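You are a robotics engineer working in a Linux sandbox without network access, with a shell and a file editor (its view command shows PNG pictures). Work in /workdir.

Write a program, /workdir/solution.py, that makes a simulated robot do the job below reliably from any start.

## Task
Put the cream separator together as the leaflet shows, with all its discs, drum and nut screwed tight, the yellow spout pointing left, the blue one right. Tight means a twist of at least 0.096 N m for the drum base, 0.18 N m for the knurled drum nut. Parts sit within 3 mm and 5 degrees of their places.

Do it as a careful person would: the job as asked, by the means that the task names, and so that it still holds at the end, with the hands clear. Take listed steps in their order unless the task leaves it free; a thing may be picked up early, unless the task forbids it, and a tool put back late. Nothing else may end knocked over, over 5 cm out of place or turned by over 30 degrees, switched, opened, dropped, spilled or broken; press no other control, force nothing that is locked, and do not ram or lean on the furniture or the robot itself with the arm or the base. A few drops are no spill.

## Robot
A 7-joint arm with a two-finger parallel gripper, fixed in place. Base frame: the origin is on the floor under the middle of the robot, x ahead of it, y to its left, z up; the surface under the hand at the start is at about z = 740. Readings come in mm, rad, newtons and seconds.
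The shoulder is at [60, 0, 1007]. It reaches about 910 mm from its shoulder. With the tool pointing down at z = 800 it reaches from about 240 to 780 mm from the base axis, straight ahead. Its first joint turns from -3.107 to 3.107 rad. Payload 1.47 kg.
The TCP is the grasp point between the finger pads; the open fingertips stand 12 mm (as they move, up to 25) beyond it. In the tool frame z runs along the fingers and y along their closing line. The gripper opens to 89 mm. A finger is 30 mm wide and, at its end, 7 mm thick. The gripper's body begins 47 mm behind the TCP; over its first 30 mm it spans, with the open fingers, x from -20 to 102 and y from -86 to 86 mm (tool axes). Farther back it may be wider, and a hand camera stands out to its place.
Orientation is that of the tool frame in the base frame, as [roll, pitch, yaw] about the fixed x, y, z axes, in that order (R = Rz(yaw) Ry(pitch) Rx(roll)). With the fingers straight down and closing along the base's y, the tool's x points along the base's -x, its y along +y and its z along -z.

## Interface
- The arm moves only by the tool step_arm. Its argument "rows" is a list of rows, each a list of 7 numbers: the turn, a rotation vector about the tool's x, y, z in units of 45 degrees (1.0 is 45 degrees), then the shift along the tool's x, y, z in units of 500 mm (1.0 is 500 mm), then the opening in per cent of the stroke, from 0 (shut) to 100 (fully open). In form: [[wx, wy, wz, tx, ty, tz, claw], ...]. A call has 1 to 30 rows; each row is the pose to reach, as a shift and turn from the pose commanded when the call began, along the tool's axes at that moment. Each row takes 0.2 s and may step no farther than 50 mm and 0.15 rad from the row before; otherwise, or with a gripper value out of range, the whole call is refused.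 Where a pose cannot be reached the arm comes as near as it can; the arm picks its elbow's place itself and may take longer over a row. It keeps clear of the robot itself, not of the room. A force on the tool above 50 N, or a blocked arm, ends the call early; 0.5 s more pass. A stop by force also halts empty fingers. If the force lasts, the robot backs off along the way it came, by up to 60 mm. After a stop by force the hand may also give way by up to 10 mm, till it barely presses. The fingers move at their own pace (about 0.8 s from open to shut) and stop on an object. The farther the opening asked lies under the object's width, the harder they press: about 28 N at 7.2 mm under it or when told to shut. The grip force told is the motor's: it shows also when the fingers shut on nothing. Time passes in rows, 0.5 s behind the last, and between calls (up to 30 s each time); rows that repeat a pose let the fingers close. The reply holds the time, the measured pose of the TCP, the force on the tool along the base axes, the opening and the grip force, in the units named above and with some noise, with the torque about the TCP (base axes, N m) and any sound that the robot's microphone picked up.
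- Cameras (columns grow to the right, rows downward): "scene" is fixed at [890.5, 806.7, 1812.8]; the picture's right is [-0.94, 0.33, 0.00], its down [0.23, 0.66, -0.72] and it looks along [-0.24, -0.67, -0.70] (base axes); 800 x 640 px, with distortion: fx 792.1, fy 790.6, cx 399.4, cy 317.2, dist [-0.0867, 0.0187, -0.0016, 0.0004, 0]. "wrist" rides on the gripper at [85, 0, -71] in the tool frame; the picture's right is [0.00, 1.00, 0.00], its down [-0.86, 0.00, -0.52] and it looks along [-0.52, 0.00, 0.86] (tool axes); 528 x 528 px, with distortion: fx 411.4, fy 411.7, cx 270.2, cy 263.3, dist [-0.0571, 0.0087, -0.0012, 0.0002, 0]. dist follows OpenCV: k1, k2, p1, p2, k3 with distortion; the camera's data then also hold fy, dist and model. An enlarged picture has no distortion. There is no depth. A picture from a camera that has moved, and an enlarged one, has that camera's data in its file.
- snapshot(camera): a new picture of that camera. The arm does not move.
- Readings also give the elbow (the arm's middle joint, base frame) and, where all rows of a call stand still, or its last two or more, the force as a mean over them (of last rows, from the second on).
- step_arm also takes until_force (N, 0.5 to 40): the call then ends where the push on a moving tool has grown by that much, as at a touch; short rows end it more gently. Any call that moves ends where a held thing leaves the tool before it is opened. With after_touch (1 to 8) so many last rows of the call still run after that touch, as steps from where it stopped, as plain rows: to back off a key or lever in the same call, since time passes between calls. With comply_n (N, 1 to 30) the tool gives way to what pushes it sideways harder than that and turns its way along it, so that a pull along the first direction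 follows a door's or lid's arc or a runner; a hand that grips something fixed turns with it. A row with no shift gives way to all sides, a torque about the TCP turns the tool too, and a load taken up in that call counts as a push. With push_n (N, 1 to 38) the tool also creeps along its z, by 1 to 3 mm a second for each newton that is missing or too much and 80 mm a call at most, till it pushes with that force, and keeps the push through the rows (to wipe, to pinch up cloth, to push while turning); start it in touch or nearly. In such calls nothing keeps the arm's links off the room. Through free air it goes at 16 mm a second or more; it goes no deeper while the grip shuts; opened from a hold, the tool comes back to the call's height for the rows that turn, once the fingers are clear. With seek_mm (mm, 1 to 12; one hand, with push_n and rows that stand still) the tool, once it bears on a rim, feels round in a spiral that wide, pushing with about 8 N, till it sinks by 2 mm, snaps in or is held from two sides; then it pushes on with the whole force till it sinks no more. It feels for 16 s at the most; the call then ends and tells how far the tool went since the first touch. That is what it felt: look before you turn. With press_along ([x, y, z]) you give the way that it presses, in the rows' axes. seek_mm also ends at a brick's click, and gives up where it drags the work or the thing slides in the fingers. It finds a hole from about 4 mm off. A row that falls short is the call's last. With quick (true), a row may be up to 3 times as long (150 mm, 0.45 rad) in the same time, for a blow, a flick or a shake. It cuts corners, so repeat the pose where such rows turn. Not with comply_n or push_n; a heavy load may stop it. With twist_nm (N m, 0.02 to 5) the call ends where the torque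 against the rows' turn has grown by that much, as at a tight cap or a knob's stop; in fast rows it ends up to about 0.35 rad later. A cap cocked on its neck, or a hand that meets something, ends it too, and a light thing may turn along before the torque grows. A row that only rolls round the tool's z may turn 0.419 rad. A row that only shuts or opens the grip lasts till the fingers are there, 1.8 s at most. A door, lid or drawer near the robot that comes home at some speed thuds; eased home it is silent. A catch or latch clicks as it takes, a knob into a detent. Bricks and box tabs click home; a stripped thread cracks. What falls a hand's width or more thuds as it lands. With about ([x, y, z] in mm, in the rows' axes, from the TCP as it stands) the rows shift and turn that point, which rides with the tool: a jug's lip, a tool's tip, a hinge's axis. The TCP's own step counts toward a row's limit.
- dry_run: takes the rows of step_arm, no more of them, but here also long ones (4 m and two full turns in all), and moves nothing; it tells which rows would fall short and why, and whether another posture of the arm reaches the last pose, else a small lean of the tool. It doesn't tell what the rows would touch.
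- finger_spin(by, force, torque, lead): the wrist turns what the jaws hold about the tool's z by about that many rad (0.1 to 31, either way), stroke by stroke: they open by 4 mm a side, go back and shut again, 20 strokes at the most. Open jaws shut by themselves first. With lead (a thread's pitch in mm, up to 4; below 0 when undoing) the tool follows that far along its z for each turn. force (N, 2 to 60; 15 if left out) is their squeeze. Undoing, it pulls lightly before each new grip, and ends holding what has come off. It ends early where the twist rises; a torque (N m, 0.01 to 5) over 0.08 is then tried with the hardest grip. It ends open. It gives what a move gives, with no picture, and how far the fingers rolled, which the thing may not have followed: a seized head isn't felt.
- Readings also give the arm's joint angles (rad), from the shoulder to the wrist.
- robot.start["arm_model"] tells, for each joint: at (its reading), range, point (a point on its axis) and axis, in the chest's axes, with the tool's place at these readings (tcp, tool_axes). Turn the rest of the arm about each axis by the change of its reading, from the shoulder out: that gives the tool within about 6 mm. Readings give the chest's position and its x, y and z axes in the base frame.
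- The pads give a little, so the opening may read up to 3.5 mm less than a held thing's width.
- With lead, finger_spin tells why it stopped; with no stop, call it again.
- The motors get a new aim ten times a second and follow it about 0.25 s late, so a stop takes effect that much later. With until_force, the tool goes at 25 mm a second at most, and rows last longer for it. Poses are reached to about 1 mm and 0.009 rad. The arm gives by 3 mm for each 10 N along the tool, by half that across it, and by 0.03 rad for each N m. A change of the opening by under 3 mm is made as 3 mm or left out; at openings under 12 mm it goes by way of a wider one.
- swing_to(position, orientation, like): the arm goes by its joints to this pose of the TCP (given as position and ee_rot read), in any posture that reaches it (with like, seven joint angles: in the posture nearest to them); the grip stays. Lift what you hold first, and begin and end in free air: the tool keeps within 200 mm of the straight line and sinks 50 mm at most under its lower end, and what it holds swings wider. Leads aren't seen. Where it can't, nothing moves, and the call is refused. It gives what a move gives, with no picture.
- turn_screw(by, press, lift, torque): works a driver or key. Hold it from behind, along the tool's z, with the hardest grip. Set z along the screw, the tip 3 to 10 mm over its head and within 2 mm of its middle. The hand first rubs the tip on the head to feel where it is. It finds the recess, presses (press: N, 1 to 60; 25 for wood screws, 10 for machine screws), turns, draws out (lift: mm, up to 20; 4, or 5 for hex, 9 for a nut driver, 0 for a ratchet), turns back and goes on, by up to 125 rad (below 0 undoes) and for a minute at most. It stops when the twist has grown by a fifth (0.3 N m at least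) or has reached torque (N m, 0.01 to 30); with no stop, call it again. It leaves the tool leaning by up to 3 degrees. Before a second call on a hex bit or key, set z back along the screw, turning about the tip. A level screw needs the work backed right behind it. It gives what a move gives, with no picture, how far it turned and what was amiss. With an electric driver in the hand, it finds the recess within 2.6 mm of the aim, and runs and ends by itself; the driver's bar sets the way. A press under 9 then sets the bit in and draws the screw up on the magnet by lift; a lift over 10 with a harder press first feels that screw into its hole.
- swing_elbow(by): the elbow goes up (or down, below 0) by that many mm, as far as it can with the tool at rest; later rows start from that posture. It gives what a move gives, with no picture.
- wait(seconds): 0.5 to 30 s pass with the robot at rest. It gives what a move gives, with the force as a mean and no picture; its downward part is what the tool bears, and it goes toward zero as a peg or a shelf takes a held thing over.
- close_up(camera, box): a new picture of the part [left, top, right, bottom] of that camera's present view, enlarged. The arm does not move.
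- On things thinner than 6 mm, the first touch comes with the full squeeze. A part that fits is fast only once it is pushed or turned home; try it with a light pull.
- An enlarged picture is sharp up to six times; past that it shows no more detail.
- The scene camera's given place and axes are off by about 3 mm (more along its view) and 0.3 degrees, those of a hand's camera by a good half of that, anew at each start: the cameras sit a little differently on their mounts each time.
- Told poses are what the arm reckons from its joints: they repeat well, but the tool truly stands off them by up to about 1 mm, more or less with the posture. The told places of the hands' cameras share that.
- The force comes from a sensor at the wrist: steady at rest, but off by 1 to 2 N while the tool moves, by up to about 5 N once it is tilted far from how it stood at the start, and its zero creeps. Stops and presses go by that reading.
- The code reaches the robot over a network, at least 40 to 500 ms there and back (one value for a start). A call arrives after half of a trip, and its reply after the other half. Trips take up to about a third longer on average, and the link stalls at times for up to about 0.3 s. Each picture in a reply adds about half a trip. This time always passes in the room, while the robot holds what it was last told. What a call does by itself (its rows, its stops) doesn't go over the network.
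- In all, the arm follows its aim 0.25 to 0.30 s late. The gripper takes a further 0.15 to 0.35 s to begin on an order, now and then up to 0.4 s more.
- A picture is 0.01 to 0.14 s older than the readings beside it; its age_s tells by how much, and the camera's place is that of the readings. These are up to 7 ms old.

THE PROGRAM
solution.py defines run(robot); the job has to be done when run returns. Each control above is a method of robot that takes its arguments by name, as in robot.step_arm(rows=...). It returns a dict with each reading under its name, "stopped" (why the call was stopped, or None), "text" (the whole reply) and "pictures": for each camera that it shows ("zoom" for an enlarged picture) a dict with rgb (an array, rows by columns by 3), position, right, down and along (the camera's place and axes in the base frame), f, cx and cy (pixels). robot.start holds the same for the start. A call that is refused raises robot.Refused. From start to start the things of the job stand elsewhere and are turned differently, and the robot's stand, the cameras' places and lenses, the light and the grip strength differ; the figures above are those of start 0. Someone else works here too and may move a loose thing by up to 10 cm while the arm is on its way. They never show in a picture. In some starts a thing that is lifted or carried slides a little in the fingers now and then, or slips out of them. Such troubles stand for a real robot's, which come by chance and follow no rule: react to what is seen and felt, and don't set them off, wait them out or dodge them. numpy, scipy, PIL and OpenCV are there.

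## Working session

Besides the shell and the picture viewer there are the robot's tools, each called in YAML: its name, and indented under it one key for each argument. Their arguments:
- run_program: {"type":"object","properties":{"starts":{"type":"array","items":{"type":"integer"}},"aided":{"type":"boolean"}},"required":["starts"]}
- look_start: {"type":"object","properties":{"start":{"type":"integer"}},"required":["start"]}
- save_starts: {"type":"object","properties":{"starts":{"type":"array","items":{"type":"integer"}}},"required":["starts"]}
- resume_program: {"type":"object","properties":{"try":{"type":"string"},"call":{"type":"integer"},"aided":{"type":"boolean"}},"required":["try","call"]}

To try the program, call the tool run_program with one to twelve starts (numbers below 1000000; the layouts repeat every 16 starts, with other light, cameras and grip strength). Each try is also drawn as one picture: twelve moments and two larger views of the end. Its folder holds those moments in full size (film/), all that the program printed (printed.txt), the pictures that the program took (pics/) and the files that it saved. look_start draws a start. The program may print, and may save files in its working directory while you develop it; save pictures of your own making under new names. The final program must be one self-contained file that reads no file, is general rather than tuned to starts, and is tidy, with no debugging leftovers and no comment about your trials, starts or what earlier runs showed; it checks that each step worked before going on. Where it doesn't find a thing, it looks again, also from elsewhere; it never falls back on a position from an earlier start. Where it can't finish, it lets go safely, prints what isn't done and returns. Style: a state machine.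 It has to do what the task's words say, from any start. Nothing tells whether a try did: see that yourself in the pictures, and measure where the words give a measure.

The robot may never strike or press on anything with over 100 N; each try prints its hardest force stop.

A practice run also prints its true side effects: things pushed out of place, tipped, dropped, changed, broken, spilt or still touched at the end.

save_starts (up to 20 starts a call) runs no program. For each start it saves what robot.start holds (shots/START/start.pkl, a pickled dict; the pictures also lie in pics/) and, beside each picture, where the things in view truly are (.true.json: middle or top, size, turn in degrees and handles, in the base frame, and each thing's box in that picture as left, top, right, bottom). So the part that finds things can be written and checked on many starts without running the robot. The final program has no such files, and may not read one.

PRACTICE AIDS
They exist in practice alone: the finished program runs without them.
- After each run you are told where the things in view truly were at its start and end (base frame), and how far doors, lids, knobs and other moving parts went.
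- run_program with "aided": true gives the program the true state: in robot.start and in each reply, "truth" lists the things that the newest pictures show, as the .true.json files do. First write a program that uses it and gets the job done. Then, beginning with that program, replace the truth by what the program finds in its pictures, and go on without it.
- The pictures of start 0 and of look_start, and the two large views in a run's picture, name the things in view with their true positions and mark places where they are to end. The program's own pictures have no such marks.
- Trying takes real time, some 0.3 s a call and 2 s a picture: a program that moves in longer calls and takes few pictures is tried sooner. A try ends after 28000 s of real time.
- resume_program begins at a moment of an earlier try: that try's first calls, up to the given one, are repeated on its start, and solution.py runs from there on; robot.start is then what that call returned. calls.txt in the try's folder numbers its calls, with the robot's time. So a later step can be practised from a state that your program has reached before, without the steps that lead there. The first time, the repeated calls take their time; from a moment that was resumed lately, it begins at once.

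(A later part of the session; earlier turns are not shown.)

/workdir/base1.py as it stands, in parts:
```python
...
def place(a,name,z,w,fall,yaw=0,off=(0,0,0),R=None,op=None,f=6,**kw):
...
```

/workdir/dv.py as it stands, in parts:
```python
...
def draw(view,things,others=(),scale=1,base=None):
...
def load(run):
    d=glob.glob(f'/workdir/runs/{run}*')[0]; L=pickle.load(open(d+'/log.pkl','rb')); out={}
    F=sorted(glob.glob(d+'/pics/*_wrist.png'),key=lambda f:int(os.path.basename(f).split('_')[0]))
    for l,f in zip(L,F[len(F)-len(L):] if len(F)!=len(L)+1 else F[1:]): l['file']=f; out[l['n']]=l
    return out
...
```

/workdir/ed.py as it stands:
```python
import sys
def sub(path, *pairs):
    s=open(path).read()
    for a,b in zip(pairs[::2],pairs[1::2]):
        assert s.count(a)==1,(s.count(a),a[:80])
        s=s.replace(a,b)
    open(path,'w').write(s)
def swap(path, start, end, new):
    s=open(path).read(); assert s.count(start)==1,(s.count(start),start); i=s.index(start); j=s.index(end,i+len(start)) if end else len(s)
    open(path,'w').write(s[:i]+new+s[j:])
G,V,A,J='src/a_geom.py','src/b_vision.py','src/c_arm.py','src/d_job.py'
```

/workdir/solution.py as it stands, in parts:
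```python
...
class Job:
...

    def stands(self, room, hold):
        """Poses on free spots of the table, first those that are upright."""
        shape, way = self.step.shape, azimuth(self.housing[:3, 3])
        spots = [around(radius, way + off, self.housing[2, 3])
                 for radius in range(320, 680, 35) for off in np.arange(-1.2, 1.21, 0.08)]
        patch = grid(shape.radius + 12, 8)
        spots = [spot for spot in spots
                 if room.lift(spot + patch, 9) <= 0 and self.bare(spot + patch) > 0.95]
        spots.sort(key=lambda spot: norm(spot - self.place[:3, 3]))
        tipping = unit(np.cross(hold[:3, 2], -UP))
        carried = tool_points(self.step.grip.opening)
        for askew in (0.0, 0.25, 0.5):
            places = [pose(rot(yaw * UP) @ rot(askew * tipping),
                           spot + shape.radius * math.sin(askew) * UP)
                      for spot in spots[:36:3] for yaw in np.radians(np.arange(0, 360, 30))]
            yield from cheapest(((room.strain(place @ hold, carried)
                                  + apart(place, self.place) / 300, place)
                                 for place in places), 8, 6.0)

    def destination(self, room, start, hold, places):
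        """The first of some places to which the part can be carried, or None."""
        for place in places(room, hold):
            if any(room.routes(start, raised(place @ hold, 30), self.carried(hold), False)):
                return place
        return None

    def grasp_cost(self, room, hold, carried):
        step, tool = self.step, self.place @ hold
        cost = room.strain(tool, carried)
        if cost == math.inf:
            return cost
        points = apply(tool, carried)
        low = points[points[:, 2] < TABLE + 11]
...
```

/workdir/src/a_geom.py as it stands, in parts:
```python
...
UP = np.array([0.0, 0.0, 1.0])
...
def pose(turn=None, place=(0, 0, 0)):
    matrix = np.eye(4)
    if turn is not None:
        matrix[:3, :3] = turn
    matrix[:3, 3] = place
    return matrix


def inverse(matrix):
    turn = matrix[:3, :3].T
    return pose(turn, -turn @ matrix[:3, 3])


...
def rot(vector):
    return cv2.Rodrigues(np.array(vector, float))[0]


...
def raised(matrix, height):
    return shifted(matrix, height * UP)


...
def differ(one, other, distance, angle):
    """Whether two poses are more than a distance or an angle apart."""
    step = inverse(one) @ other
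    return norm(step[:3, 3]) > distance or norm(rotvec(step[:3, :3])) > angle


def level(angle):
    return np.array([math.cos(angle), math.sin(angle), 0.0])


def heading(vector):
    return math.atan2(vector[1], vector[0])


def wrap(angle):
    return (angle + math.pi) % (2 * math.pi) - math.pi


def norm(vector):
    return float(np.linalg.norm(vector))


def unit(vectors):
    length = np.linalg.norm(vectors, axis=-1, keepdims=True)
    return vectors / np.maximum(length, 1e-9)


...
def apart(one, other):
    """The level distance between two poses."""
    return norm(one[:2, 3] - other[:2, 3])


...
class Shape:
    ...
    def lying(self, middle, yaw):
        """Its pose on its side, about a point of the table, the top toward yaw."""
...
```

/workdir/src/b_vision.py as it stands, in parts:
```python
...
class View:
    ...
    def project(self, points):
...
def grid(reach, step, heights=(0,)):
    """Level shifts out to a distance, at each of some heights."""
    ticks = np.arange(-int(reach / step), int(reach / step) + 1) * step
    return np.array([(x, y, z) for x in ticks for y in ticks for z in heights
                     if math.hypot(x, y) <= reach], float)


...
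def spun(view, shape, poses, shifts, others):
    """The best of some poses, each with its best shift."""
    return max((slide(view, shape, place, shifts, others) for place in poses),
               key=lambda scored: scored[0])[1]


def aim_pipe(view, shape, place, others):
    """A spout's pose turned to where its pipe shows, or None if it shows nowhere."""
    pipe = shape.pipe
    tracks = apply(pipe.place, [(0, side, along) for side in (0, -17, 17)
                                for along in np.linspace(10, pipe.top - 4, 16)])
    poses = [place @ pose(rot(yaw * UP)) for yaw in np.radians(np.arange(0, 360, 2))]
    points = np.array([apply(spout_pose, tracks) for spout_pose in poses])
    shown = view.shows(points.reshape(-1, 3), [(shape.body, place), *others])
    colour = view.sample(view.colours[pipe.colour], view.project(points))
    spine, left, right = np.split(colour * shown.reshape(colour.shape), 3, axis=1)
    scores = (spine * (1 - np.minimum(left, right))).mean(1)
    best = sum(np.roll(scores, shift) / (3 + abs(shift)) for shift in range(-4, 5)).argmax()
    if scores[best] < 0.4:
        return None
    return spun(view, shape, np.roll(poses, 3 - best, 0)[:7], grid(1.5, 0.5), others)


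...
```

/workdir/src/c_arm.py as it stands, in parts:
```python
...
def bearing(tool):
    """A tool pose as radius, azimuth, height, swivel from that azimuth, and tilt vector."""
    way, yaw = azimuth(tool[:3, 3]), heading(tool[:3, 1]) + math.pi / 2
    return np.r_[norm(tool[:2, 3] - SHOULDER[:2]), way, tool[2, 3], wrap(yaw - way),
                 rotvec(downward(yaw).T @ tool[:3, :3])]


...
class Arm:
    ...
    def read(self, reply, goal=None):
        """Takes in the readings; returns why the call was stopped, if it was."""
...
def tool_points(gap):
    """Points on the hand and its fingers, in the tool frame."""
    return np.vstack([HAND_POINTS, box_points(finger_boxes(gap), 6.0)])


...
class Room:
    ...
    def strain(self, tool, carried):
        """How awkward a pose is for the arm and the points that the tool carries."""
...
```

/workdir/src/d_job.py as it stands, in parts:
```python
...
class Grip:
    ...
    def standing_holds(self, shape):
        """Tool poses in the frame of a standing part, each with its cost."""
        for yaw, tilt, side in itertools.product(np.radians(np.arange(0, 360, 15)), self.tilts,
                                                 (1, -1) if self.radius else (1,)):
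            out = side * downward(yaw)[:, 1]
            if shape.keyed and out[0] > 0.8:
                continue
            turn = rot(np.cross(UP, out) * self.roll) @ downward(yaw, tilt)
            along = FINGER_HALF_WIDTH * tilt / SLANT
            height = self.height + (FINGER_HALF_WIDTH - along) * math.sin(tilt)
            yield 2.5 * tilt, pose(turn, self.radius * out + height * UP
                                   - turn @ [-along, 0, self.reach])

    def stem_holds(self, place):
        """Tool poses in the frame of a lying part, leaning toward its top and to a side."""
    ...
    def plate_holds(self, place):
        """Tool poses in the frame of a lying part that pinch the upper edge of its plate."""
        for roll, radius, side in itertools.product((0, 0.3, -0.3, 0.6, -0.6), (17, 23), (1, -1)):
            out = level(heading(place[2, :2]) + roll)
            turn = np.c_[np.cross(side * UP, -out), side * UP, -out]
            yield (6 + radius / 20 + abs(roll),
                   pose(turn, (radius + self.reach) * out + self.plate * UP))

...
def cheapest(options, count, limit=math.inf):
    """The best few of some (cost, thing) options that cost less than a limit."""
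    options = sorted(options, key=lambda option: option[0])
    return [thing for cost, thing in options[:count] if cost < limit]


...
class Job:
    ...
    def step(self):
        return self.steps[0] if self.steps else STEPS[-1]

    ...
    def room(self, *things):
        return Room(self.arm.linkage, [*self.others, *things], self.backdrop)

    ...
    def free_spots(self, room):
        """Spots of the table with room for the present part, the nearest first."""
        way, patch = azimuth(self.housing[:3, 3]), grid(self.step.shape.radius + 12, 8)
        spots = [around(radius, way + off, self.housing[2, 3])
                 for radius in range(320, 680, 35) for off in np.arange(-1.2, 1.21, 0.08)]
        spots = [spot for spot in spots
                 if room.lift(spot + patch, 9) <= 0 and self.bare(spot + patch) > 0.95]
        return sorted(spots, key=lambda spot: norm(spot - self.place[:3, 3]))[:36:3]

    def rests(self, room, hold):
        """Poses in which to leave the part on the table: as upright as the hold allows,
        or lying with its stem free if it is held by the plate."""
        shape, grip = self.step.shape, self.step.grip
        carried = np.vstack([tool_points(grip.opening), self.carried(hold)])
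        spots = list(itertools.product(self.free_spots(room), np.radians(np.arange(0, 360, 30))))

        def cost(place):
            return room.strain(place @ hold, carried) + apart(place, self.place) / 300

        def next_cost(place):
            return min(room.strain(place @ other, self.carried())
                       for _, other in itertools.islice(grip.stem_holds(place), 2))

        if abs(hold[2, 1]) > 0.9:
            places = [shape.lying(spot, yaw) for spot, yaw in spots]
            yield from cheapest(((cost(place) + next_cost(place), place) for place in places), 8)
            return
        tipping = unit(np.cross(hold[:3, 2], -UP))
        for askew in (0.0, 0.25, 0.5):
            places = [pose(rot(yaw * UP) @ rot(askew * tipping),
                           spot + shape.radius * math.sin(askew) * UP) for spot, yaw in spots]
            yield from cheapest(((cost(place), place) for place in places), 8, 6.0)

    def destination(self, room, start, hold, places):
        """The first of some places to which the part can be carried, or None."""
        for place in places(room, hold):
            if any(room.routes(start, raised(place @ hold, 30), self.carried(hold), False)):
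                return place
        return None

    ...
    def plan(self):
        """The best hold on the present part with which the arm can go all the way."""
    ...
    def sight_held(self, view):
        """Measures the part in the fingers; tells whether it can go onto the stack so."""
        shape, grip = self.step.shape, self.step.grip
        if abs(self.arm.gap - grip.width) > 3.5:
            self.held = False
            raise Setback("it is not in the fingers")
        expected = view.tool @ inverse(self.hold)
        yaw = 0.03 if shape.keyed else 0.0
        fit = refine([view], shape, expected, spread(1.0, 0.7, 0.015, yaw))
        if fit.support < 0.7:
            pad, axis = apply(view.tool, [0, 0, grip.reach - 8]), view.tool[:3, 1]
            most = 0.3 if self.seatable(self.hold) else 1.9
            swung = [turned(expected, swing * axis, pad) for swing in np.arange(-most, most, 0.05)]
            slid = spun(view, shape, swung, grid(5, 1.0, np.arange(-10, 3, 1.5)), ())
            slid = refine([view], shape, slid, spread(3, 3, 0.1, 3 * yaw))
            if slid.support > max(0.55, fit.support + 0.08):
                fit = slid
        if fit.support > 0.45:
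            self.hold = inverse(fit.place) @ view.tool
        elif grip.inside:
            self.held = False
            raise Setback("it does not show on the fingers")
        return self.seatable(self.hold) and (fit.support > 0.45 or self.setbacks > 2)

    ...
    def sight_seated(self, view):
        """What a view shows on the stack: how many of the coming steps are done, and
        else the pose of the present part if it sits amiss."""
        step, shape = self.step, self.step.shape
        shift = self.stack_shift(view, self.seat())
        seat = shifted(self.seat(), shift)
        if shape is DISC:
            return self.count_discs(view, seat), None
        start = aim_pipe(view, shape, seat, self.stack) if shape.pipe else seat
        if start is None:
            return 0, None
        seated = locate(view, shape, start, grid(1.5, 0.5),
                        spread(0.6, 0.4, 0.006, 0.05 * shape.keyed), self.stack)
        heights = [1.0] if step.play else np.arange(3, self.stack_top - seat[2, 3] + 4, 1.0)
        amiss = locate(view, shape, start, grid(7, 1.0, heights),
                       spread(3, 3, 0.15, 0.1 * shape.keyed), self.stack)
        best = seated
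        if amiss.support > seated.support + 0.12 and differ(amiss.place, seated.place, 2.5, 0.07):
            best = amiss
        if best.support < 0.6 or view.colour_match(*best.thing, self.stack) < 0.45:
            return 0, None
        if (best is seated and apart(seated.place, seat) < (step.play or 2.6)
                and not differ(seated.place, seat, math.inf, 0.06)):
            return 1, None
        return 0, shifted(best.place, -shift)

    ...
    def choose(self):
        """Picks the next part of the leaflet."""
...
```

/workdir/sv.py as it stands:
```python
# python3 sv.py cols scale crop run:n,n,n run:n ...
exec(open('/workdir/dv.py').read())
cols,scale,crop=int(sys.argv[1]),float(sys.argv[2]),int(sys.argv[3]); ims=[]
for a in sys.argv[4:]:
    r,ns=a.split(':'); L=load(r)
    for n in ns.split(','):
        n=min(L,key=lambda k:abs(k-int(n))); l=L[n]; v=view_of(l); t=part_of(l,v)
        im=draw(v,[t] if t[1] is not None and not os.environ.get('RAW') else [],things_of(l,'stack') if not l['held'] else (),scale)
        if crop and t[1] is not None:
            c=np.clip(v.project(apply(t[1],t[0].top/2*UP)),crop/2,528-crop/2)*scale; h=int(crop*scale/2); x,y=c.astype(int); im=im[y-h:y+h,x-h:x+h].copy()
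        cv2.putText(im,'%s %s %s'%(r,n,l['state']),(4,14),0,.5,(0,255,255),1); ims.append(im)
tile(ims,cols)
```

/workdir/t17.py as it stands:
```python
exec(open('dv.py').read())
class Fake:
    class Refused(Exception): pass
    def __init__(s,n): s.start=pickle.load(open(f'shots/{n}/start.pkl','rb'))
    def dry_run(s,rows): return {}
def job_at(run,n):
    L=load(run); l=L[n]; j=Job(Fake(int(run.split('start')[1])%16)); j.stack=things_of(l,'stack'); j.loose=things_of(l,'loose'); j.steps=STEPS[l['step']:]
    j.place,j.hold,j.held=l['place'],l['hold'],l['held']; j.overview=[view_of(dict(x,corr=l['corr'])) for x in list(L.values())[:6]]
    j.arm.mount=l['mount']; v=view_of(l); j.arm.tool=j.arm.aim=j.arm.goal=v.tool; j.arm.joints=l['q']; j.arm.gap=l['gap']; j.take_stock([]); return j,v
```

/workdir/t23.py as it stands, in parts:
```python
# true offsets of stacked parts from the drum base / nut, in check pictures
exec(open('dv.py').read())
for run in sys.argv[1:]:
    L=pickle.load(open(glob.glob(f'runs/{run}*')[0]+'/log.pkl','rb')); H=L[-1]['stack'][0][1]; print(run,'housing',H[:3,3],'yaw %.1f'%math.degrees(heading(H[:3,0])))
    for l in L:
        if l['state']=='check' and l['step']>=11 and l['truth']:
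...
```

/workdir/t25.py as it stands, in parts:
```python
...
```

```bash
cd /workdir && ALL=1 python3 t19.py 024_start8 70 | tail -20; cat > t26.py <<'EOF'
exec(open('t17.py').read())
run=sys.argv[1]; L=load(run); n=min(L,key=lambda k:abs(k-int(sys.argv[2]))); j,v=job_at(run,n)
if not any(s is j.step.shape for s,_ in j.loose): j.loose.append((j.step.shape,j.place))
j.arm.joints=np.ones(7); j.choose(); j.arm.opening=j.step.grip.opening
shape,grip=j.step.shape,j.step.grip; room=j.room()
hold=j.plan(); print(bearing(j.place@hold))
print([s[:2].round() for s in j.free_spots(room)])
carried = np.vstack([tool_points(grip.opening), j.carried(hold)])
for spot in j.free_spots(room):
    o=[]
    for yaw in np.radians(np.arange(0,360,30)):
        p=shape.lying(spot,yaw); o.append('%4.1f/%4.1f'%(room.strain(p@hold,carried),min(room.strain(p @ other, j.carried()) for _, other in itertools.islice(grip.stem_holds(p), 2))))
    print(spot[:2].round(),*o)
EOF
python3 t26.py 024_start8 70
```

```text
[505.7  -1.    0.3   0. ] inf True q5 0.4 links -157 hand 6 [[ 26.  36. -47.]]
[505.7   2.1  -0.3  -0. ] inf True q5 0.4 links -157 hand 6 [[-26. -50. -47.]]
[504.1  -1.    0.3   0. ] inf True q5 0.4 links -162 hand 1 [[ 26.  50. -47.]]
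[504.1   2.1  -0.3  -0. ] inf True q5 0.4 links -162 hand 1 [[-26. -50. -47.]]
[499.6  -1.    0.3   0.3] inf True q5 0.1 links -196 hand -39 []
[499.6   2.1  -0.3  -0.3] inf True q5 0.1 links -197 hand -64 []
[497.1  -1.    0.3   0.3] inf True q5 0.1 links -201 hand -45 []
[497.1   2.1  -0.3  -0.3] inf True q5 0.1 links -201 hand -69 []
[513.1  -1.    0.3  -0.3] inf True q5 0.8 links -139 hand 37 [[  0.  36. -47.]]
[513.1   2.2  -0.3   0.3] inf True q5 0.8 links -139 hand 37 [[-13. -21. -47.]]
[512.6  -1.    0.3  -0.3] inf True q5 0.8 links -154 hand 37 [[  0.  36. -47.]]
[512.6   2.2  -0.3   0.3] inf True q5 0.8 links -154 hand 37 [[  0. -50. -47.]]
[495.3  -1.1   0.3   0.6] 20.4 True q5 0.4 links -153 hand -62 [] True True 2 0
[495.3   2.1  -0.3  -0.6] 19.5 True q5 0.4 links -153 hand -83 [] True True 1 1
[492.2  -1.1   0.3   0.6] 20.6 True q5 0.4 links -157 hand -73 [] True True 2 0
[492.2   2.1  -0.3  -0.6] 19.8 True q5 0.4 links -157 hand -86 [] True True 1 1
[521.   -1.    0.3  -0.6] inf True q5 1.2 links -108 hand 51 [[-26.  36. -47.]]
[521.    2.2  -0.3   0.6] inf True q5 1.2 links -108 hand 51 [[-26. -50. -47.]]
[521.6  -1.    0.3  -0.6] inf True q5 1.2 links -114 hand 47 [[-13.  21. -47.]]
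[521.6   2.2  -0.3   0.6] inf True q5 1.2 links -114 hand 47 [[-26.  -7. -60.]]
[495.26   0.46 809.28   2.09  -0.31  -0.59   0.1 ]
[array([494., 238.]), array([719., 121.]), array([516., 491.]), array([ 598., -265.])]
[494. 238.]  inf/ inf  inf/ inf  9.4/ 3.9  inf/ 3.1  inf/ 2.5  0.7/ inf  0.4/ inf  0.6/ inf 10.5/ inf  inf/ inf  inf/ inf  inf/ inf
[719. 121.]  inf/ inf  inf/ inf  inf/ inf  inf/ inf  inf/ inf  inf/ inf  9.6/ inf  inf/ inf  inf/ 9.9  inf/ 1.4  inf/ inf  1.4/ inf
[516. 491.]  1.5/ inf  1.4/ inf  inf/ inf  inf/ inf  inf/ inf  inf/ 2.4  inf/ 1.4  4.5/ inf  4.7/ inf  inf/ 2.4  inf/ 2.4  inf/ inf
[ 598. -265.]  inf/ inf  inf/ inf  inf/ inf  inf/ inf  1.9/ inf  9.6/ inf  inf/10.8  inf/ 4.9  inf/ inf  inf/ inf  inf/ inf  inf/ inf
```

```bash
cd /workdir && python3 - <<'EOF'
from ed import *
sub(J,'''        for roll, radius, side in itertools.product((0, 0.3, -0.3, 0.6, -0.6), (17, 23), (1, -1)):
''','''        for roll, radius, side in itertools.product(np.linspace(-0.8, 0.8, 9), (17, 23), (1, -1)):
''',
'''        return sorted(spots, key=lambda spot: norm(spot - self.place[:3, 3]))[:36:3]
''','''        spots.sort(key=lambda spot: norm(spot - self.place[:3, 3]))
        return spots[:36:min(3, 1 + len(spots) // 14)]
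''')
swap(J,'    def rests(self, room, hold):','    def destination(','''    def stands(self, room, hold):
        """Poses on free spots of the table, first those that are upright."""
        spots, radius = self.free_spots(room), self.step.shape.radius
        tipping = unit(np.cross(hold[:3, 2], -UP))
        carried = tool_points(self.step.grip.opening)
        for askew in (0.0, 0.25, 0.5):
            places = [pose(rot(yaw * UP) @ rot(askew * tipping),
                           spot + radius * math.sin(askew) * UP)
                      for spot in spots for yaw in np.radians(np.arange(0, 360, 30))]
            yield from cheapest(((room.strain(place @ hold, carried)
                                  + apart(place, self.place) / 300, place)
                                 for place in places), 8, 6.0)

    def beds(self, room, hold):
        """Poses in which a part that is held by its plate lies with its stem free."""
        shape, grip, options = self.step.shape, self.step.grip, []
        carried = np.vstack([tool_points(grip.opening), self.carried(hold)])
        for spot, yaw in itertools.product(self.free_spots(room), np.radians(range(0, 360, 20))):
            place = shape.lying(spot, yaw)
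            onward = min(room.strain(place @ other, tool_points(grip.opening))
                         for _, other in itertools.islice(grip.stem_holds(place), 2))
            for roll in (-0.6, -0.3, 0, 0.3, 0.6) if onward < math.inf else ():
                rolled = place @ pose(rot((math.pi + roll - heading(hold[:3, 3])) * UP))
                options.append((room.strain(rolled @ hold, carried) + 2 * onward
                                + apart(place, self.place) / 300, rolled))
        return cheapest(options, 12)

    def rests(self, room, hold):
        """Poses in which to leave the part on the table."""
        return self.beds(room, hold) if abs(hold[2, 1]) > 0.9 else self.stands(room, hold)

''')
EOF
time python3 t19.py 024_start8 70; cat > t26.py <<'EOF'
exec(open('t17.py').read())
run=sys.argv[1]; L=load(run); n=min(L,key=lambda k:abs(k-int(sys.argv[2]))); j,v=job_at(run,n)
if not any(s is j.step.shape for s,_ in j.loose): j.loose.append((j.step.shape,j.place))
j.arm.joints=np.ones(7); j.choose(); j.arm.opening=j.step.grip.opening
shape,grip=j.step.shape,j.step.grip; room=j.room()
t=time.time(); hold=j.plan(); print(bearing(j.place@hold),time.time()-t)
print([s[:2].round() for s in j.free_spots(room)])
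for p in j.rests(room,hold): print(p[:3,3],p[:3,2],bearing(p@hold))
p=j.destination(room,raised(j.place@hold,30),hold,j.rests); print('dest',p[:3,3],p[:3,2])
j.arm.aim=raised(p@hold,100); j.place=shape.lying(p[:3,3]*[1,1,0]+740*UP+30*level(heading(p[:3,2])),heading(p[:3,2])); h=j.plan(); print(bearing(j.place@h),h[2,1])
v=max(j.overview,key=lambda v:-norm(v.project(j.place[:3,3])-264)); cv2.imwrite('v/a.png',draw(v,[(shape,j.place)]+j.others,(),1.5))
EOF
python3 t26.py 024_start8 70
```

```text
[('housing', array([548.,  90.])), ('disc cone', array([370., 250.])), ('steel disc', array([452., 420.])), ('steel disc', array([454., 323.])), ('steel disc', array([370., 357.])), ('steel disc', array([582., 338.]))] [533.96 221.22 777.95] [-0.53 -0.79 -0.32]
[495.3  -1.1   0.3   0.6] 20.4 True q5 0.4 links -153 hand -62 [] True True 12 8
[495.3   2.1  -0.3  -0.6] 19.5 True q5 0.4 links -153 hand -83 [] True True 12 12
[492.2  -1.1   0.3   0.6] 20.6 True q5 0.4 links -157 hand -73 [] True True 12 8
[492.2   2.1  -0.3  -0.6] 19.8 True q5 0.4 links -157 hand -86 [] True True 12 12
[493.6  -1.1   0.3   0.8] 21.6 True q5 0.7 links -145 hand -52 [] True True 12 5
[493.6   2.1  -0.3  -0.8] 19.0 True q5 0.7 links -145 hand -52 [] True True 12 12
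[490.3  -1.1   0.3   0.8] 21.8 True q5 0.7 links -190 hand -41 [] True True 12 6
[490.3   2.1  -0.3  -0.8] 19.2 True q5 0.7 links -190 hand -41 [] True True 12 12
[493.56   0.47 804.04   2.08  -0.3   -0.79   0.13] 1.4508271217346191
[array([494., 238.]), array([384., 145.]), array([341., 154.]), array([719., 121.]), array([554., 453.]), array([727.,  68.]), array([516., 491.]), array([ 618., -221.]), array([ 321., -185.]), array([ 598., -265.]), array([ 338., -322.])]
[576.91 433.44 778.28] [-0.73  0.61 -0.32] [671.34   0.73 816.7    0.14  -0.32   0.     0.  ]
[576.91 433.44 778.28] [-0.73  0.61 -0.32] [658.89   0.72 814.88   0.15  -0.32   0.3   -0.05]
[546.19 490.81 778.28] [-0.95  0.   -0.32] [676.66   0.81 816.7    0.76  -0.32   0.    -0.  ]
[546.19 490.81 778.28] [-0.95  0.   -0.32] [686.32   0.82 814.88   0.75  -0.32  -0.3    0.05]
[582.14 442.5  778.28] [-0.89  0.32 -0.32] [674.54   0.73 816.7    0.49  -0.32   0.     0.  ]
[583.96 452.8  778.28] [-0.95  0.   -0.32] [677.2    0.73 816.7    0.84  -0.32   0.    -0.  ]
[583.96 452.8  778.28] [-0.95  0.   -0.32] [686.19   0.75 814.88   0.83  -0.32  -0.3    0.05]
[559.07 482.46 778.28] [-0.16 -0.93 -0.32] [677.74   0.75 816.7    2.22  -0.32   0.     0.  ]
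[582.14 442.5  778.28] [-0.89  0.32 -0.32] [663.69   0.72 814.88   0.5   -0.32   0.3   -0.05]
[544.38 480.51 778.28] [-0.89  0.32 -0.32] [673.84   0.81 816.7    0.41  -0.32   0.     0.  ]
[559.07 482.46 778.28] [-0.16 -0.93 -0.32] [685.92   0.74 814.88   2.23  -0.32   0.3   -0.05]
[559.07 482.46 778.28] [-0.16 -0.93 -0.32] [665.39   0.78 809.59   2.19  -0.31  -0.59   0.1 ]
dest [576.91 433.44 778.28] [-0.73  0.61 -0.32]
[665.76   0.81 771.92  -1.5    0.     0.79  -0.  ] 1.6522284282260884e-16
real	0m13.113s
user	0m13.201s
sys	0m0.080s
```

```bash
cd /workdir && python3 t25.py 024_start2 024_start3 024_start6 024_start7 024_start9 024_start10 024_start11 023_start0 023_start1; grep -n "spout" runs/024_start9/out.txt | head -60
```

```text
t2 H -0.2 m:app -95(+0.3) | m:wei -95(+0.1) | m:put -90(+0.4) | m:che -90(+0.2) | c:app -95(+0.5) | c:wei -94(+1.0) | c:app -94(-0.2) | c:wei -94(-0.6) | c:put 90(+0.3) | c:che 90(+0.2) b-90 | end -90 90 | end -90 90
t3 H 0.0 m:app -87(+0.3) | m:wei -86(+1.2) | m:put -89(+1.0) | m:che -89(+1.0) | c:app -92(+0.4) | c:wei -93(-0.6) | c:put 90(-0.0) | c:che 90(-0.0) b-89 | end -89 90 | end -89 90
t6 H -0.0 m:app -95(+0.2) | m:wei -95(+0.3) | m:put -90(+0.3) | m:che -90(+0.0) | c:app -94(+0.5) | c:wei -94(+0.3) | c:put 90(+0.0) | c:che 90(+0.0) b-90 | end -90 90 | end -90 90
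t7 H -0.2 m:app -108(-0.1) | m:wei -108(-0.1) | m:put -91(-0.9) | m:che -91(-0.8) | c:app 101(-0.1) | c:wei 100(-1.0) | c:put 89(-0.6) | c:che 89(-0.8) b-91 | end -91 89 | end -91 89
t9 H -0.2 m:app -87(+0.2) | m:wei -86(+1.1) | m:put -93(-2.9) | m:che -93(-2.8) | c:app -96(+0.2) | c:wei -96(-0.1) | c:put 90(+0.2) | c:che 86(-3.8) b-93 | c:che 86(-3.8) b-93 | c:app 86(+0.2) | c:wei 86(+0.3) | c:put 90(+0.5) | c:che 90(+0.2) b-93 | end -93 89 | end -93 89
10 H 0.1 m:app -90(+0.3) | m:wei -89(+1.1) | m:put -89(+0.6) | m:che -89(+0.9) | c:app 88(+0.3) | c:wei 88(+0.2) | c:put 87(-3.1) | c:che 87(-3.1) b-89 | end -89 87 | end -89 87
11 H -0.1 m:app -99(-0.2) | m:wei -98(+0.6) | m:put -89(+1.0) | m:che -89(+1.1) | c:app -95(+0.1) | c:wei -95(-0.1) | c:put 91(+1.3) | c:che 90(+0.1) b-89 | end -89 90 | end -89 90
t0 H -45.0 m:app -139(+0.3) | m:wei -139(+0.4) | m:put -136(-0.5) | m:che -134(+1.0) | c:app -148(-0.3) | c:wei -148(-0.1) | c:put 44(-0.5) | c:che 45(+0.0) b-134 | end -134 45 | end -134 45
t1 H 0.0 m:app -100(+0.1) | m:wei -101(-1.2) | m:put -91(-0.9) | m:che -91(-1.0) | c:app -96(+0.3) | c:wei -98(-1.7) | c:put 88(-1.9) | c:che 88(-2.0) b-91 | end -91 88 | end -91 88
407: 1102 CHOOSE blue spout #562 q [-0.   0.5  0.   1.2 -0.   1.8  0. ]
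408: 1102 APPROACH blue spout #562 q 
410: 1108    fit #567 spout s0.95 v0.96 d[-1.6  1.4  0.7] lean 0.1 rot 0.2 
411: 1108    fit #567 spout s0.95 v0.96 d[-1.6  1.5  0.6] lean 0.1 rot 0.2 
412: 1108 TAKE blue spout #567 q 
413: 1112    fit #571 spout s0.90 v0.49 d[-0.   0.5 -0.2] lean 0.1 rot 0.1 
415: 1118    fit #576 spout s0.89 v0.28 d[-0.3  0.2 -0.7] lean 0.0 rot 0.2 
417: 1122 WEIGH_UP blue spout #578 q 
418: 1124    fit #580 spout s0.29 v0.27 d[-0.6  0.1  0.1] lean 1.0 rot 1.2 
419: 1124    fit #580 spout s0.91 v0.29 d[ 0.4  0.4 -1.9] lean 0.6 rot 0.5 
420: 1124 PUT_ON blue spout #580 q 
421: 1129    fit #584 spout s0.88 v0.29 d[-0.1  0.7 -0.4] lean 0.7 rot 0.5 
427: 1142 CHECK blue spout #590 q 
430: 1146    fit #594 spout s0.89 v0.90 d[ 1.3  0.  -0.5] lean 0.1 rot 3.2 
431: 1146    fit #594 spout s0.90 v0.90 d[ 0.7  0.  -1.2] lean 0.1 rot 3.2 
432: 1146 CHOOSE yellow spout #594 q [-0.   0.6  0.   1.  -0.   1.9  0. ]
433: 1146 APPROACH yellow spout #594 q 
435: 1154    fit #599 spout s0.95 v0.92 d[-1.4  1.4 -0.1] lean 0.2 rot 0.2 
436: 1154    fit #599 spout s0.95 v0.92 d[-1.4  1.5 -0.1] lean 0.2 rot 0.2 
437: 1154 TAKE yellow spout #599 q 
438: 1158    fit #603 spout s0.87 v0.74 d[-0.4 -0.1 -0.7] lean 0.2 rot 0.1 
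439: 1158    fit #603 spout s0.87 v0.74 d[-0.4 -0.1 -0.7] lean 0.2 rot 0.1 
441: 1163    fit #607 spout s0.87 v0.54 d[-0.1  0.2 -0.7] lean 0.2 rot 0.2 
443: 1167 WEIGH_UP yellow spout #609 q 
444: 1168    fit #611 spout s0.87 v0.48 d[-0.4 -0.3 -1.1] lean 0.3 rot 0.6 
445: 1168 PUT_ON yellow spout #611 q 
446: 1178    fit #616 spout s0.88 v0.48 d[ 0.1  0.  -0.1] lean 0.2 rot 0.2 
447: 1178    fit #616 spout s0.72 v0.29 d[ 1.1  0.7 -0.2] lean 0.0 rot 0.0 true [ -2.9 -39.5  -0.3] tilt 0
452: 1189 CHECK yellow spout #622 q 
453: 1196    fit #626 spout s0.68 v0.16 d[  1.7   0.2 -41.6] lean 0.0 rot 180.0 true [ -3.5 -39.   -0.2] tilt 0
455: 1196    fit #626 spout s0.92 v0.91 d[ 1.7 -0.   0. ] lean 0.1 rot 4.3 
456: 1196    fit #626 spout s0.92 v0.90 d[1.9 0.1 0.3] lean 0.1 rot 4.3 
457: 1202    fit #630 spout s0.58 v0.11 d[  1.1  -0.  -40.9] lean 0.0 rot 180.0 true [ -2.9 -38.8  -0.9] tilt 0
459: 1202    fit #630 spout s0.88 v0.86 d[2.1 0.3 0.4] lean 0.1 rot 4.0 
460: 1202    fit #630 spout s0.86 v0.86 d[2.  0.5 0.8] lean 0.2 rot 3.9 
461: 1202 APPROACH yellow spout #630 q 
463: 1211    fit #635 spout s0.93 v0.95 d[ 0.1 -0.3 -0.2] lean 0.1 rot 0.1 
464: 1211    fit #635 spout s0.93 v0.95 d[ 0.1 -0.3 -0.2] lean 0.1 rot 0.1 
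465: 1211 TAKE yellow spout #635 q 
466: 1216    fit #639 spout s0.85 v0.55 d[-0.1 -0.6 -0.2] lean 0.1 rot 0.2 
468: 1221    fit #643 spout s0.82 v0.36 d[-0.2 -0.5 -0.7] lean 0.1 rot 0.2 
470: 1225 WEIGH_UP yellow spout #645 q 
471: 1226    fit #647 spout s0.83 v0.37 d[-0.1 -0.8 -1. ] lean 0.4 rot 0.4 
472: 1226 PUT_ON yellow spout #647 q 
473: 1230    fit #651 spout s0.86 v0.37 d[ 0.2 -0.2  0. ] lean 0.5 rot 0.2 
474: 1230    fit #651 spout s0.82 v0.34 d[ 1.3 -0.7 -0.4] lean 0.0 rot 0.0 true [ -3.2 -38.1  -0.1] tilt 0
479: 1242 CHECK yellow spout #657 q 
480: 1247    fit #661 spout s0.59 v0.14 d[  1.4  -1.3 -41.4] lean 0.0 rot 180.0 true [ -3.2 -37.5  -0.4] tilt 0
482: 1247    fit #661 spout s0.93 v0.98 d[ 1.9 -0.5  0.3] lean 0.2 rot 0.5 
483: 1247    fit #661 spout s0.93 v0.98 d[ 2.2 -0.6  0.7] lean 0.6 rot 0.7 
505: 1276    fit #682 spout s0.67 v0.15 d[-1.1  0.1 -0.5] lean 0.0 rot 0.0 true [ 2.3 40.1  0.7] tilt 0
511: 1292    fit #693 spout s0.85 v0.19 d[ -0.5   0.6 -34. ] lean 0.0 rot 90.0 true [ 0.7 39.6 -0.3] tilt 0
```

```bash
cd /workdir && grep -n "PUT_ON.*spout" -A1 runs/024_start*/out.txt | grep fit; rm -f v/a.png; python3 sv.py 3 0.9 0 024_start9:580,584,616 024_start10:$(grep "PUT_ON yellow" -A1 runs/024_start10/out.txt | grep -o "fit #[0-9]*" | head -1 | cut -d'#' -f2) 024_start11:$(grep "PUT_ON yellow" -A1 runs/024_start11/out.txt | grep -o "fit #[0-9]*" | head -1 | cut -d'#' -f2) 023_start1:$(grep "PUT_ON yellow" -A1 runs/023_start1/out.txt | grep -o "fit #[0-9]*" | head -1 | cut -d'#' -f2)
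```

```text
runs/024_start10/out.txt-386-  976    fit #535 spout s0.88 v0.31 d[ 0.   0.1 -0.2] lean 0.4 rot 0.2 
runs/024_start10/out.txt-411- 1017    fit #567 spout s0.87 v0.35 d[ 0.8 -0.5 -0.7] lean 0.6 rot 0.4 
runs/024_start11/out.txt-355- 1044    fit #505 spout s0.86 v0.33 d[-0.2  0.1 -0.4] lean 0.4 rot 0.3 
runs/024_start11/out.txt-380- 1097    fit #537 spout s0.23 v0.48 d[-0.2 -0.5  0.2] lean 0.7 rot 1.1 
runs/024_start2/out.txt-388- 1038    fit #531 spout s0.83 v0.40 d[-0.  -0.1 -0.1] lean 0.4 rot 0.1 
runs/024_start2/out.txt-432- 1121    fit #588 spout s0.89 v0.45 d[ 0.1  0.  -0.2] lean 0.2 rot 0.2 
runs/024_start3/out.txt-379- 1014    fit #531 spout s0.89 v0.27 d[-0.   0.1 -0.2] lean 0.2 rot 0.2 
runs/024_start3/out.txt-404- 1063    fit #564 spout s0.89 v0.48 d[ 0.1  0.1 -0.1] lean 0.3 rot 0.2 
runs/024_start6/out.txt-415- 1016    fit #562 spout s0.86 v0.43 d[-0.  -0.1 -0. ] lean 0.3 rot 0.1 
runs/024_start6/out.txt-440- 1063    fit #595 spout s0.89 v0.45 d[ 0.1  0.  -0.1] lean 0.4 rot 0.2 
runs/024_start7/out.txt-371-  990    fit #520 spout s0.89 v0.31 d[-0.1  0.2 -0.4] lean 0.2 rot 0.2 
runs/024_start7/out.txt-396- 1034    fit #551 spout s0.87 v0.36 d[ 0.1 -0.1 -0. ] lean 0.1 rot 0.0 
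runs/024_start9/out.txt-421- 1129    fit #584 spout s0.88 v0.29 d[-0.1  0.7 -0.4] lean 0.7 rot 0.5 
runs/024_start9/out.txt-446- 1178    fit #616 spout s0.88 v0.48 d[ 0.1  0.  -0.1] lean 0.2 rot 0.2 
runs/024_start9/out.txt-473- 1230    fit #651 spout s0.86 v0.37 d[ 0.2 -0.2  0. ] lean 0.5 rot 0.2 
```

View /workdir/v/a.png

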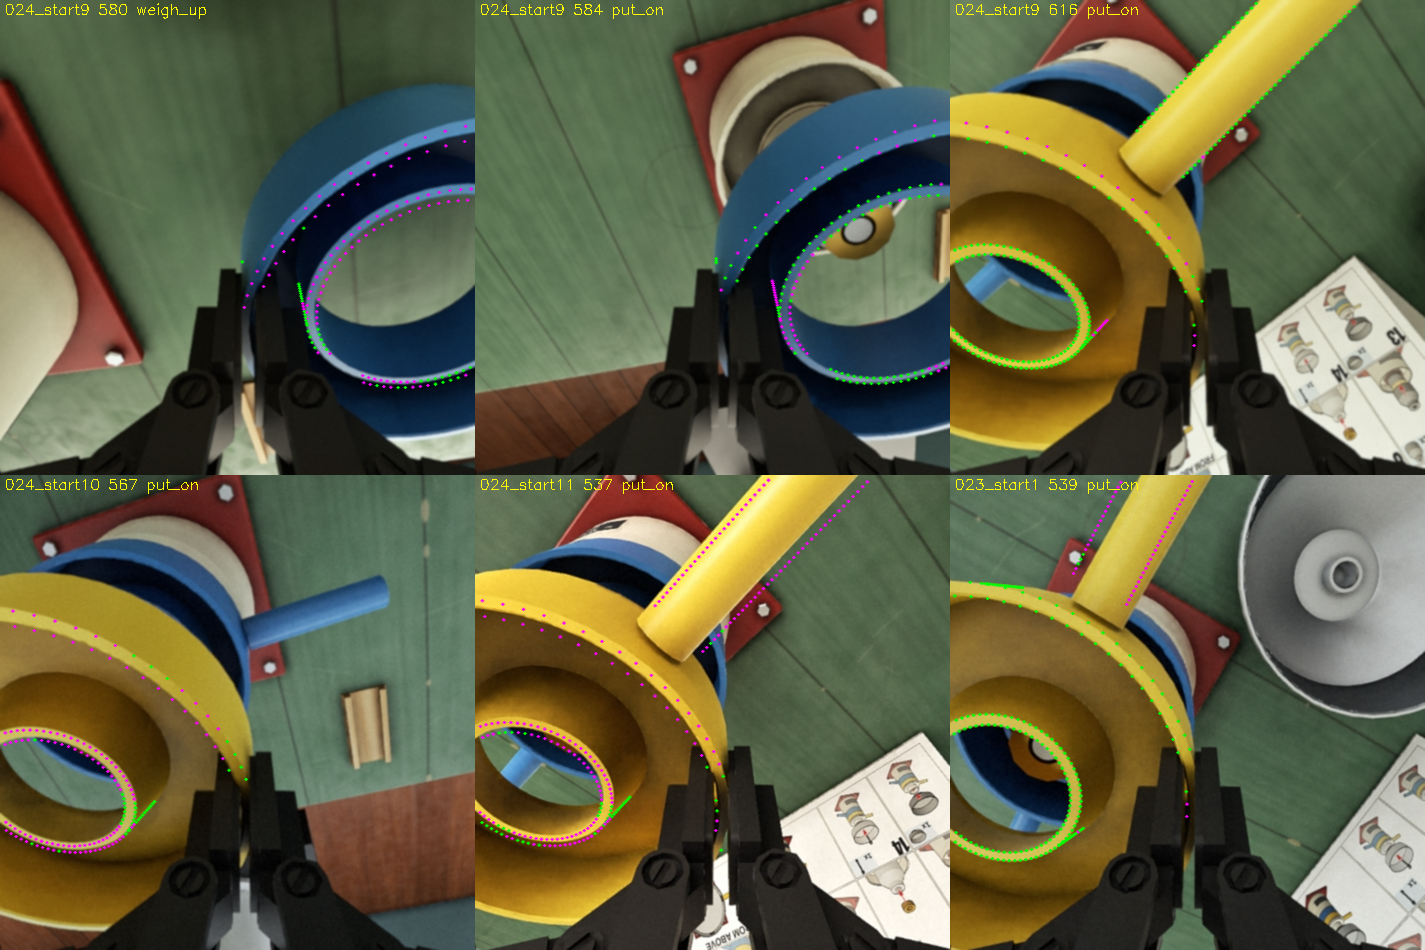

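```bash
cd /workdir && python3 - <<'EOF'
from ed import *
sub(V,'''    return spun(view, shape, np.roll(poses, 3 - best, 0)[:7], grid(1.5, 0.5), others)
''','''    poses = [poses[best] @ pose(rot(yaw * UP)) for yaw in np.radians(np.arange(-6, 7))]
    return spun(view, shape, poses, grid(1.5, 0.5), others)
''')
sub(J,'''        yaw = 0.03 if shape.keyed else 0.0
''','''        aimed = aim_pipe(view, shape, expected, ()) if shape.pipe else None
        if aimed is not None and not differ(aimed, expected, math.inf, 0.25):
            expected = aimed
        yaw = 0.03 if shape.keyed else 0.0
''','differ(seated.place, seat, math.inf, 0.06)','differ(seated.place, seat, math.inf, 0.05)')
EOF
cat > t27.py <<'EOF'
# replay sight_held on spouts
exec(open('t17.py').read())
for run in sys.argv[1:]:
    L=load(run); o=[]
    for n,l in L.items():
        if l['step'] in (13,14) and l['held']:
            j,v=job_at(run,n); T={t['name'][:4]:t for t in l['truth'] if 'spout' in t['name']}; t=T.get('milk' if l['step']==13 else 'crea')
            e=lambda: math.degrees(wrap(math.radians(t['yaw'])-heading((v.tool@inverse(j.hold))[:3,0])))
            if not t: continue
            a=e(); seen=aim_pipe(v,j.step.shape,v.tool@inverse(j.hold),()) is not None
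            try: ok=j.sight_held(v)
            except Setback as x: ok=x
            o.append('%s %s %+.1f>%+.1f%s%s'%(t['name'][0],l['state'][:3],a,e(),'P' if seen else '','' if ok is True else ' %s'%ok))
    print(run[-3:],' | '.join(o))
EOF
time python3 t27.py 024_start2 024_start3 024_start6 024_start7 024_start9 024_start10 024_start11 023_start0 023_start1
```

```text
rt2 m wei +0.1>+0.1P | m put +0.4>+0.4P | c wei +1.0>+1.0P it is not in the fingers | c wei -0.6>-0.4P | c put +0.3>+0.3P
rt3 m wei +1.2>+1.2 | m put +1.0>+1.0 | c wei -0.6>-0.3P | c put -0.0>-0.1P
rt6 m wei +0.3>+0.1P | m put +0.3>+0.3P | c wei +0.3>+0.1P | c put +0.0>-0.0P
rt7 m wei -0.1>-0.1 | m put -0.9>-0.9 | c wei -1.0>-1.0 | c put -0.6>-0.6
rt9 m wei +1.1>+1.0 | m put -2.9>-2.9 | c wei -0.1>+0.4P | c put +0.2>+0.1P | c wei +0.3>+0.3 | c put +0.5>+0.5
t10 m wei +1.1>+1.1 | m put +0.6>+0.6 | c wei +0.2>+0.2 | c put -3.1>-3.1
t11 m wei +0.6>+0.6 | m put +1.0>+1.0 | c wei -0.1>-0.1P | c put +1.3>+0.3P
rt0 m wei +0.4>+0.2P | m put -0.5>+0.5P | c wei -0.1>+0.4P | c put -0.5>-0.6P
rt1 m wei -1.2>-1.2 | m put -0.9>-0.9 | c wei -1.7>-0.2P | c put -1.9>+0.2P
real	0m14.541s
user	0m14.388s
sys	0m0.244s
```

```bash
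cd /workdir && python3 - <<'EOF'
from ed import *
sub(J,'''            yield 2.5 * tilt, pose(turn, self.radius * out + height * UP
                                   - turn @ [-along, 0, self.reach])
''','''            pipe_unseen = shape.keyed and (out[0] < -0.1 or math.cos(yaw) < 0.5)
            yield (2.5 * tilt + 0.6 * pipe_unseen,
                   pose(turn, self.radius * out + height * UP - turn @ [-along, 0, self.reach]))
''')
EOF
python3 t23.py 024_start2 024_start3 024_start6 024_start7 024_start9 024_start10 024_start11; cat runs/024_start*/printed.txt | sort | uniq -c; grep -n "does not\|!!\|PRESS" runs/024_start9/out.txt runs/024_start6/out.txt
```

```text
024_start2 housing [598.39  39.45 740.27] yaw -0.2
  472  cover r ring(-0,1,840 t0)  cover(-1,2,880 t0)
  510 um nut r ring(-0,1,840 t0)  cover(-0,1,880 t0)
  541  spout r ring(-0,1,840 t0)  cover(-0,1,880 t0)  spout(1,1,869 t0)
  598  spout r ring(-0,1,840 t0)  cover(-0,1,880 t0)  spout(1,1,869 t0)  spout(2,1,907 t0)
  630 hamber r ring(-0,1,840 t0)  cover(-0,1,880 t0)  spout(1,1,869 t0)  spout(1,1,907 t0) hamber(-0,1,948 t0)
  662 float r ring(-0,1,840 t0)  cover(-0,1,880 t0)  spout(1,1,869 t0)  spout(1,1,907 t0) hamber(-0,1,948 t0) float(1,1,953 t0)
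  693 bowl r ring(-0,1,840 t0)  cover(-0,1,880 t0)  spout(1,1,869 t0)  spout(1,1,907 t0) hamber(-0,1,948 t0) float(1,1,953 t0) r bowl(-0,-0,1019 t0)
  726 lk tap r ring(-0,1,840 t0)  cover(-0,1,880 t0)  spout(1,1,869 t0)  spout(1,1,907 t0) hamber(-0,1,948 t0) float(1,1,953 t0) r bowl(1,-0,1019 t0)
024_start3 housing [547.8   40.46 740.32] yaw 0.0
  473  cover r ring(1,-0,840 t0)  cover(0,-0,880 t0)
  510 um nut r ring(1,-0,840 t0)  cover(0,-0,880 t0)
  541  spout r ring(1,-0,840 t0)  cover(0,-0,880 t0)  spout(2,-0,869 t0)
  574  spout r ring(1,-0,840 t0)  cover(0,-0,880 t0)  spout(2,-0,869 t0)  spout(1,1,907 t0)
  606 hamber r ring(1,-0,840 t0)  cover(0,-0,880 t0)  spout(2,-0,869 t0)  spout(1,-0,907 t0) hamber(0,-0,948 t0)
  639 float r ring(1,-0,840 t0)  cover(0,-0,880 t0)  spout(2,-0,869 t0)  spout(1,-0,907 t0) hamber(0,-0,948 t0) float(0,-0,953 t0)
  671 bowl r ring(1,-0,840 t0)  cover(0,-0,880 t0)  spout(2,-0,869 t0)  spout(1,-0,907 t0) hamber(0,-0,948 t0) float(0,-0,953 t0) r bowl(0,-0,1019 t0)
  704 lk tap r ring(1,-0,840 t0)  cover(0,-0,880 t0)  spout(2,-0,869 t0)  spout(1,-0,907 t0) hamber(0,-0,948 t0) float(0,-0,953 t0) r bowl(0,-0,1019 t0)
024_start6 housing [498.02  -9.62 739.87] yaw -0.0
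  504  cover r ring(1,-0,840 t0)  cover(-0,-0,880 t0)
  541 um nut r ring(1,-0,840 t0)  cover(-0,-0,880 t0)
  573  spout r ring(1,-0,840 t0)  cover(-0,-0,880 t0)  spout(-0,-0,869 t0)
  605  spout r ring(1,-0,840 t0)  cover(-0,-0,880 t0)  spout(-0,-0,869 t0)  spout(1,-0,907 t0)
  637 hamber r ring(1,-0,840 t0)  cover(-0,-0,880 t0)  spout(-0,-0,869 t0)  spout(1,-0,907 t0) hamber(1,-0,948 t0)
  669 float r ring(1,-0,840 t0)  cover(-0,-0,880 t0)  spout(-0,-0,869 t0)  spout(1,-0,907 t0) hamber(1,-0,948 t0) float(1,-0,953 t0)
  701 bowl r ring(1,-0,840 t0)  cover(-0,-0,880 t0)  spout(-0,-0,869 t0)  spout(1,-0,907 t0) hamber(-0,-0,948 t0) float(1,-0,953 t0) r bowl(-0,-0,1019 t0)
  735 lk tap r ring(1,-0,840 t0)  cover(-0,-0,880 t0)  spout(-0,-0,869 t0)  spout(1,-0,907 t0) hamber(-0,-0,948 t0) float(1,-0,953 t0) r bowl(-0,-0,1019 t0)
024_start7 housing [547.99  39.65 739.95] yaw -0.2
  447  cover r ring(1,-1,840 t0)  cover(0,0,880 t0)
  499 um nut r ring(1,-1,840 t0)  cover(0,0,880 t0)
  530  spout r ring(1,-1,840 t0)  cover(0,0,880 t0)  spout(2,0,869 t0)
  561  spout r ring(1,-1,840 t0)  cover(0,0,880 t0)  spout(2,0,869 t0)  spout(1,-1,907 t0)
  593 hamber r ring(1,-1,840 t0)  cover(0,0,880 t0)  spout(2,0,869 t0)  spout(0,0,907 t0) hamber(0,1,948 t0)
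  625 float r ring(1,-1,840 t0)  cover(0,0,880 t0)  spout(2,0,869 t0)  spout(0,0,907 t0) hamber(0,1,948 t0) float(0,1,953 t0)
  657 bowl r ring(1,-1,840 t0)  cover(0,0,880 t0)  spout(2,0,869 t0)  spout(0,0,907 t0) hamber(0,1,948 t0) float(0,1,953 t0) r bowl(0,0,1019 t0)
  689 lk tap r ring(1,-1,840 t0)  cover(0,0,880 t0)  spout(2,0,869 t0)  spout(0,0,907 t0) hamber(0,1,948 t0) float(0,1,953 t0) r bowl(0,0,1019 t0)
024_start9 housing [548.81 -11.19 740.13] yaw -0.2
  521  cover r ring(-1,1,840 t0)  cover(-1,1,880 t0)
  562 um nut r ring(-1,1,840 t0)  cover(-1,1,880 t0)
  594  spout r ring(-1,1,840 t0)  cover(-1,1,880 t0)  spout(0,1,869 t0)
  626  spout r ring(-1,1,840 t0)  cover(-1,1,880 t0)  spout(0,1,869 t0)  spout(1,0,907 t0)
  630  spout r ring(-1,1,840 t0)  cover(-1,1,880 t0)  spout(0,1,869 t0)  spout(1,0,907 t0)
  661  spout r ring(-1,1,840 t0)  cover(-1,1,880 t0)  spout(0,1,869 t0)  spout(1,0,907 t0)
  693 hamber r ring(-1,1,840 t0)  cover(-1,1,880 t0)  spout(0,1,869 t0)  spout(-1,0,907 t0) hamber(-1,1,948 t0)
  724 float r ring(-1,1,840 t0)  cover(-1,1,880 t0)  spout(0,1,869 t0)  spout(-1,0,907 t0) hamber(-1,1,948 t0) float(-1,0,953 t0)
  755 bowl r ring(-1,1,840 t0)  cover(-1,1,880 t0)  spout(0,1,869 t0)  spout(-1,0,907 t0) hamber(-1,1,948 t0) float(0,0,953 t0) r bowl(0,1,1019 t0)
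  787 lk tap r ring(-1,1,840 t0)  cover(-1,1,880 t0)  spout(0,1,869 t0)  spout(-1,0,907 t0) hamber(-1,1,948 t0) float(0,0,953 t0) r bowl(0,1,1019 t0)
024_start10 housing [497.87 -60.35 739.81] yaw 0.1
  477  cover r ring(0,-1,840 t0)  cover(0,0,880 t0)
  514 um nut r ring(0,-1,840 t0)  cover(0,0,880 t0)
  546  spout r ring(0,-1,840 t0)  cover(0,0,880 t0)  spout(0,-1,869 t0)
  577  spout r ring(0,-1,840 t0)  cover(0,0,880 t0)  spout(0,-1,869 t0)  spout(1,-1,907 t0)
  608 hamber r ring(0,-1,840 t0)  cover(0,0,880 t0)  spout(0,-1,869 t0)  spout(1,-1,907 t0) hamber(1,-1,948 t0)
  640 float r ring(0,-1,840 t0)  cover(0,0,880 t0)  spout(0,-1,869 t0)  spout(1,-1,907 t0) hamber(1,-1,948 t0) float(1,-1,953 t0)
  682 bowl r ring(0,-1,840 t0)  cover(0,0,880 t0)  spout(0,-1,869 t0)  spout(1,-1,907 t0) hamber(1,0,948 t0) float(0,0,953 t0) r bowl(0,-1,1019 t0)
  715 lk tap r ring(0,-1,840 t0)  cover(0,0,880 t0)  spout(0,-1,869 t0)  spout(1,-1,907 t0) hamber(1,0,948 t0) float(0,0,953 t0) r bowl(0,-1,1019 t0)
024_start11 housing [547.79  39.65 739.7 ] yaw -0.1
  445  cover r ring(0,-1,840 t0)  cover(0,0,880 t0)
  484 um nut r ring(0,-1,840 t0)  cover(0,0,880 t0)
  515  spout r ring(0,-1,840 t0)  cover(0,0,880 t0)  spout(-0,1,869 t0)
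  547  spout r ring(0,-1,840 t0)  cover(0,0,880 t0)  spout(-0,1,869 t0)  spout(0,1,907 t0)
  578 hamber r ring(0,-1,840 t0)  cover(0,0,880 t0)  spout(-0,1,869 t0)  spout(0,1,907 t0) hamber(0,0,948 t0)
  609 float r ring(0,-1,840 t0)  cover(0,0,880 t0)  spout(-0,1,869 t0)  spout(0,1,907 t0) hamber(0,0,948 t0) float(0,0,953 t0)
  641 bowl r ring(0,-1,840 t0)  cover(0,0,880 t0)  spout(-0,1,869 t0)  spout(0,1,907 t0) hamber(0,0,948 t0) float(0,0,953 t0) r bowl(0,0,1019 t0)
  673 lk tap r ring(0,-1,840 t0)  cover(0,0,880 t0)  spout(-0,1,869 t0)  spout(0,1,907 t0) hamber(0,0,948 t0) float(0,0,953 t0) r bowl(0,0,1019 t0)
      1 Not done: drum base, rubber ring, disc cone, steel disc, steel disc, steel disc, steel disc, steel disc, steel disc, steel disc, brass disc, drum cover, drum nut, blue spout, yellow spout, float chamber, float, bowl, milk tap
      7 The separator is put together.
      1 bowl: it is no longer where it was seen
      9 drum base: the hand finds no room to take it
      1 drum nut: it is no longer where it was seen
      3 steel disc: it does not sit in its place
      2 steel disc: it is no longer where it was seen
      1 yellow spout: it does not sit in its place
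      1 yellow spout: it is not in the fingers
      1 yellow spout: stopped in row 7: the held thing left the tool; the commanded pose is now the measured one
runs/024_start9/out.txt:124:  398 !! Setback it is no longer where it was seen
runs/024_start9/out.txt:233:  605 PRESS steel disc #337 q 
runs/024_start9/out.txt:245:  636 PRESS steel disc #354 q 
runs/024_start6/out.txt:200:  495 PRESS steel disc #292 q 
runs/024_start6/out.txt:287:  649 !! Setback it is no longer where it was seen
```

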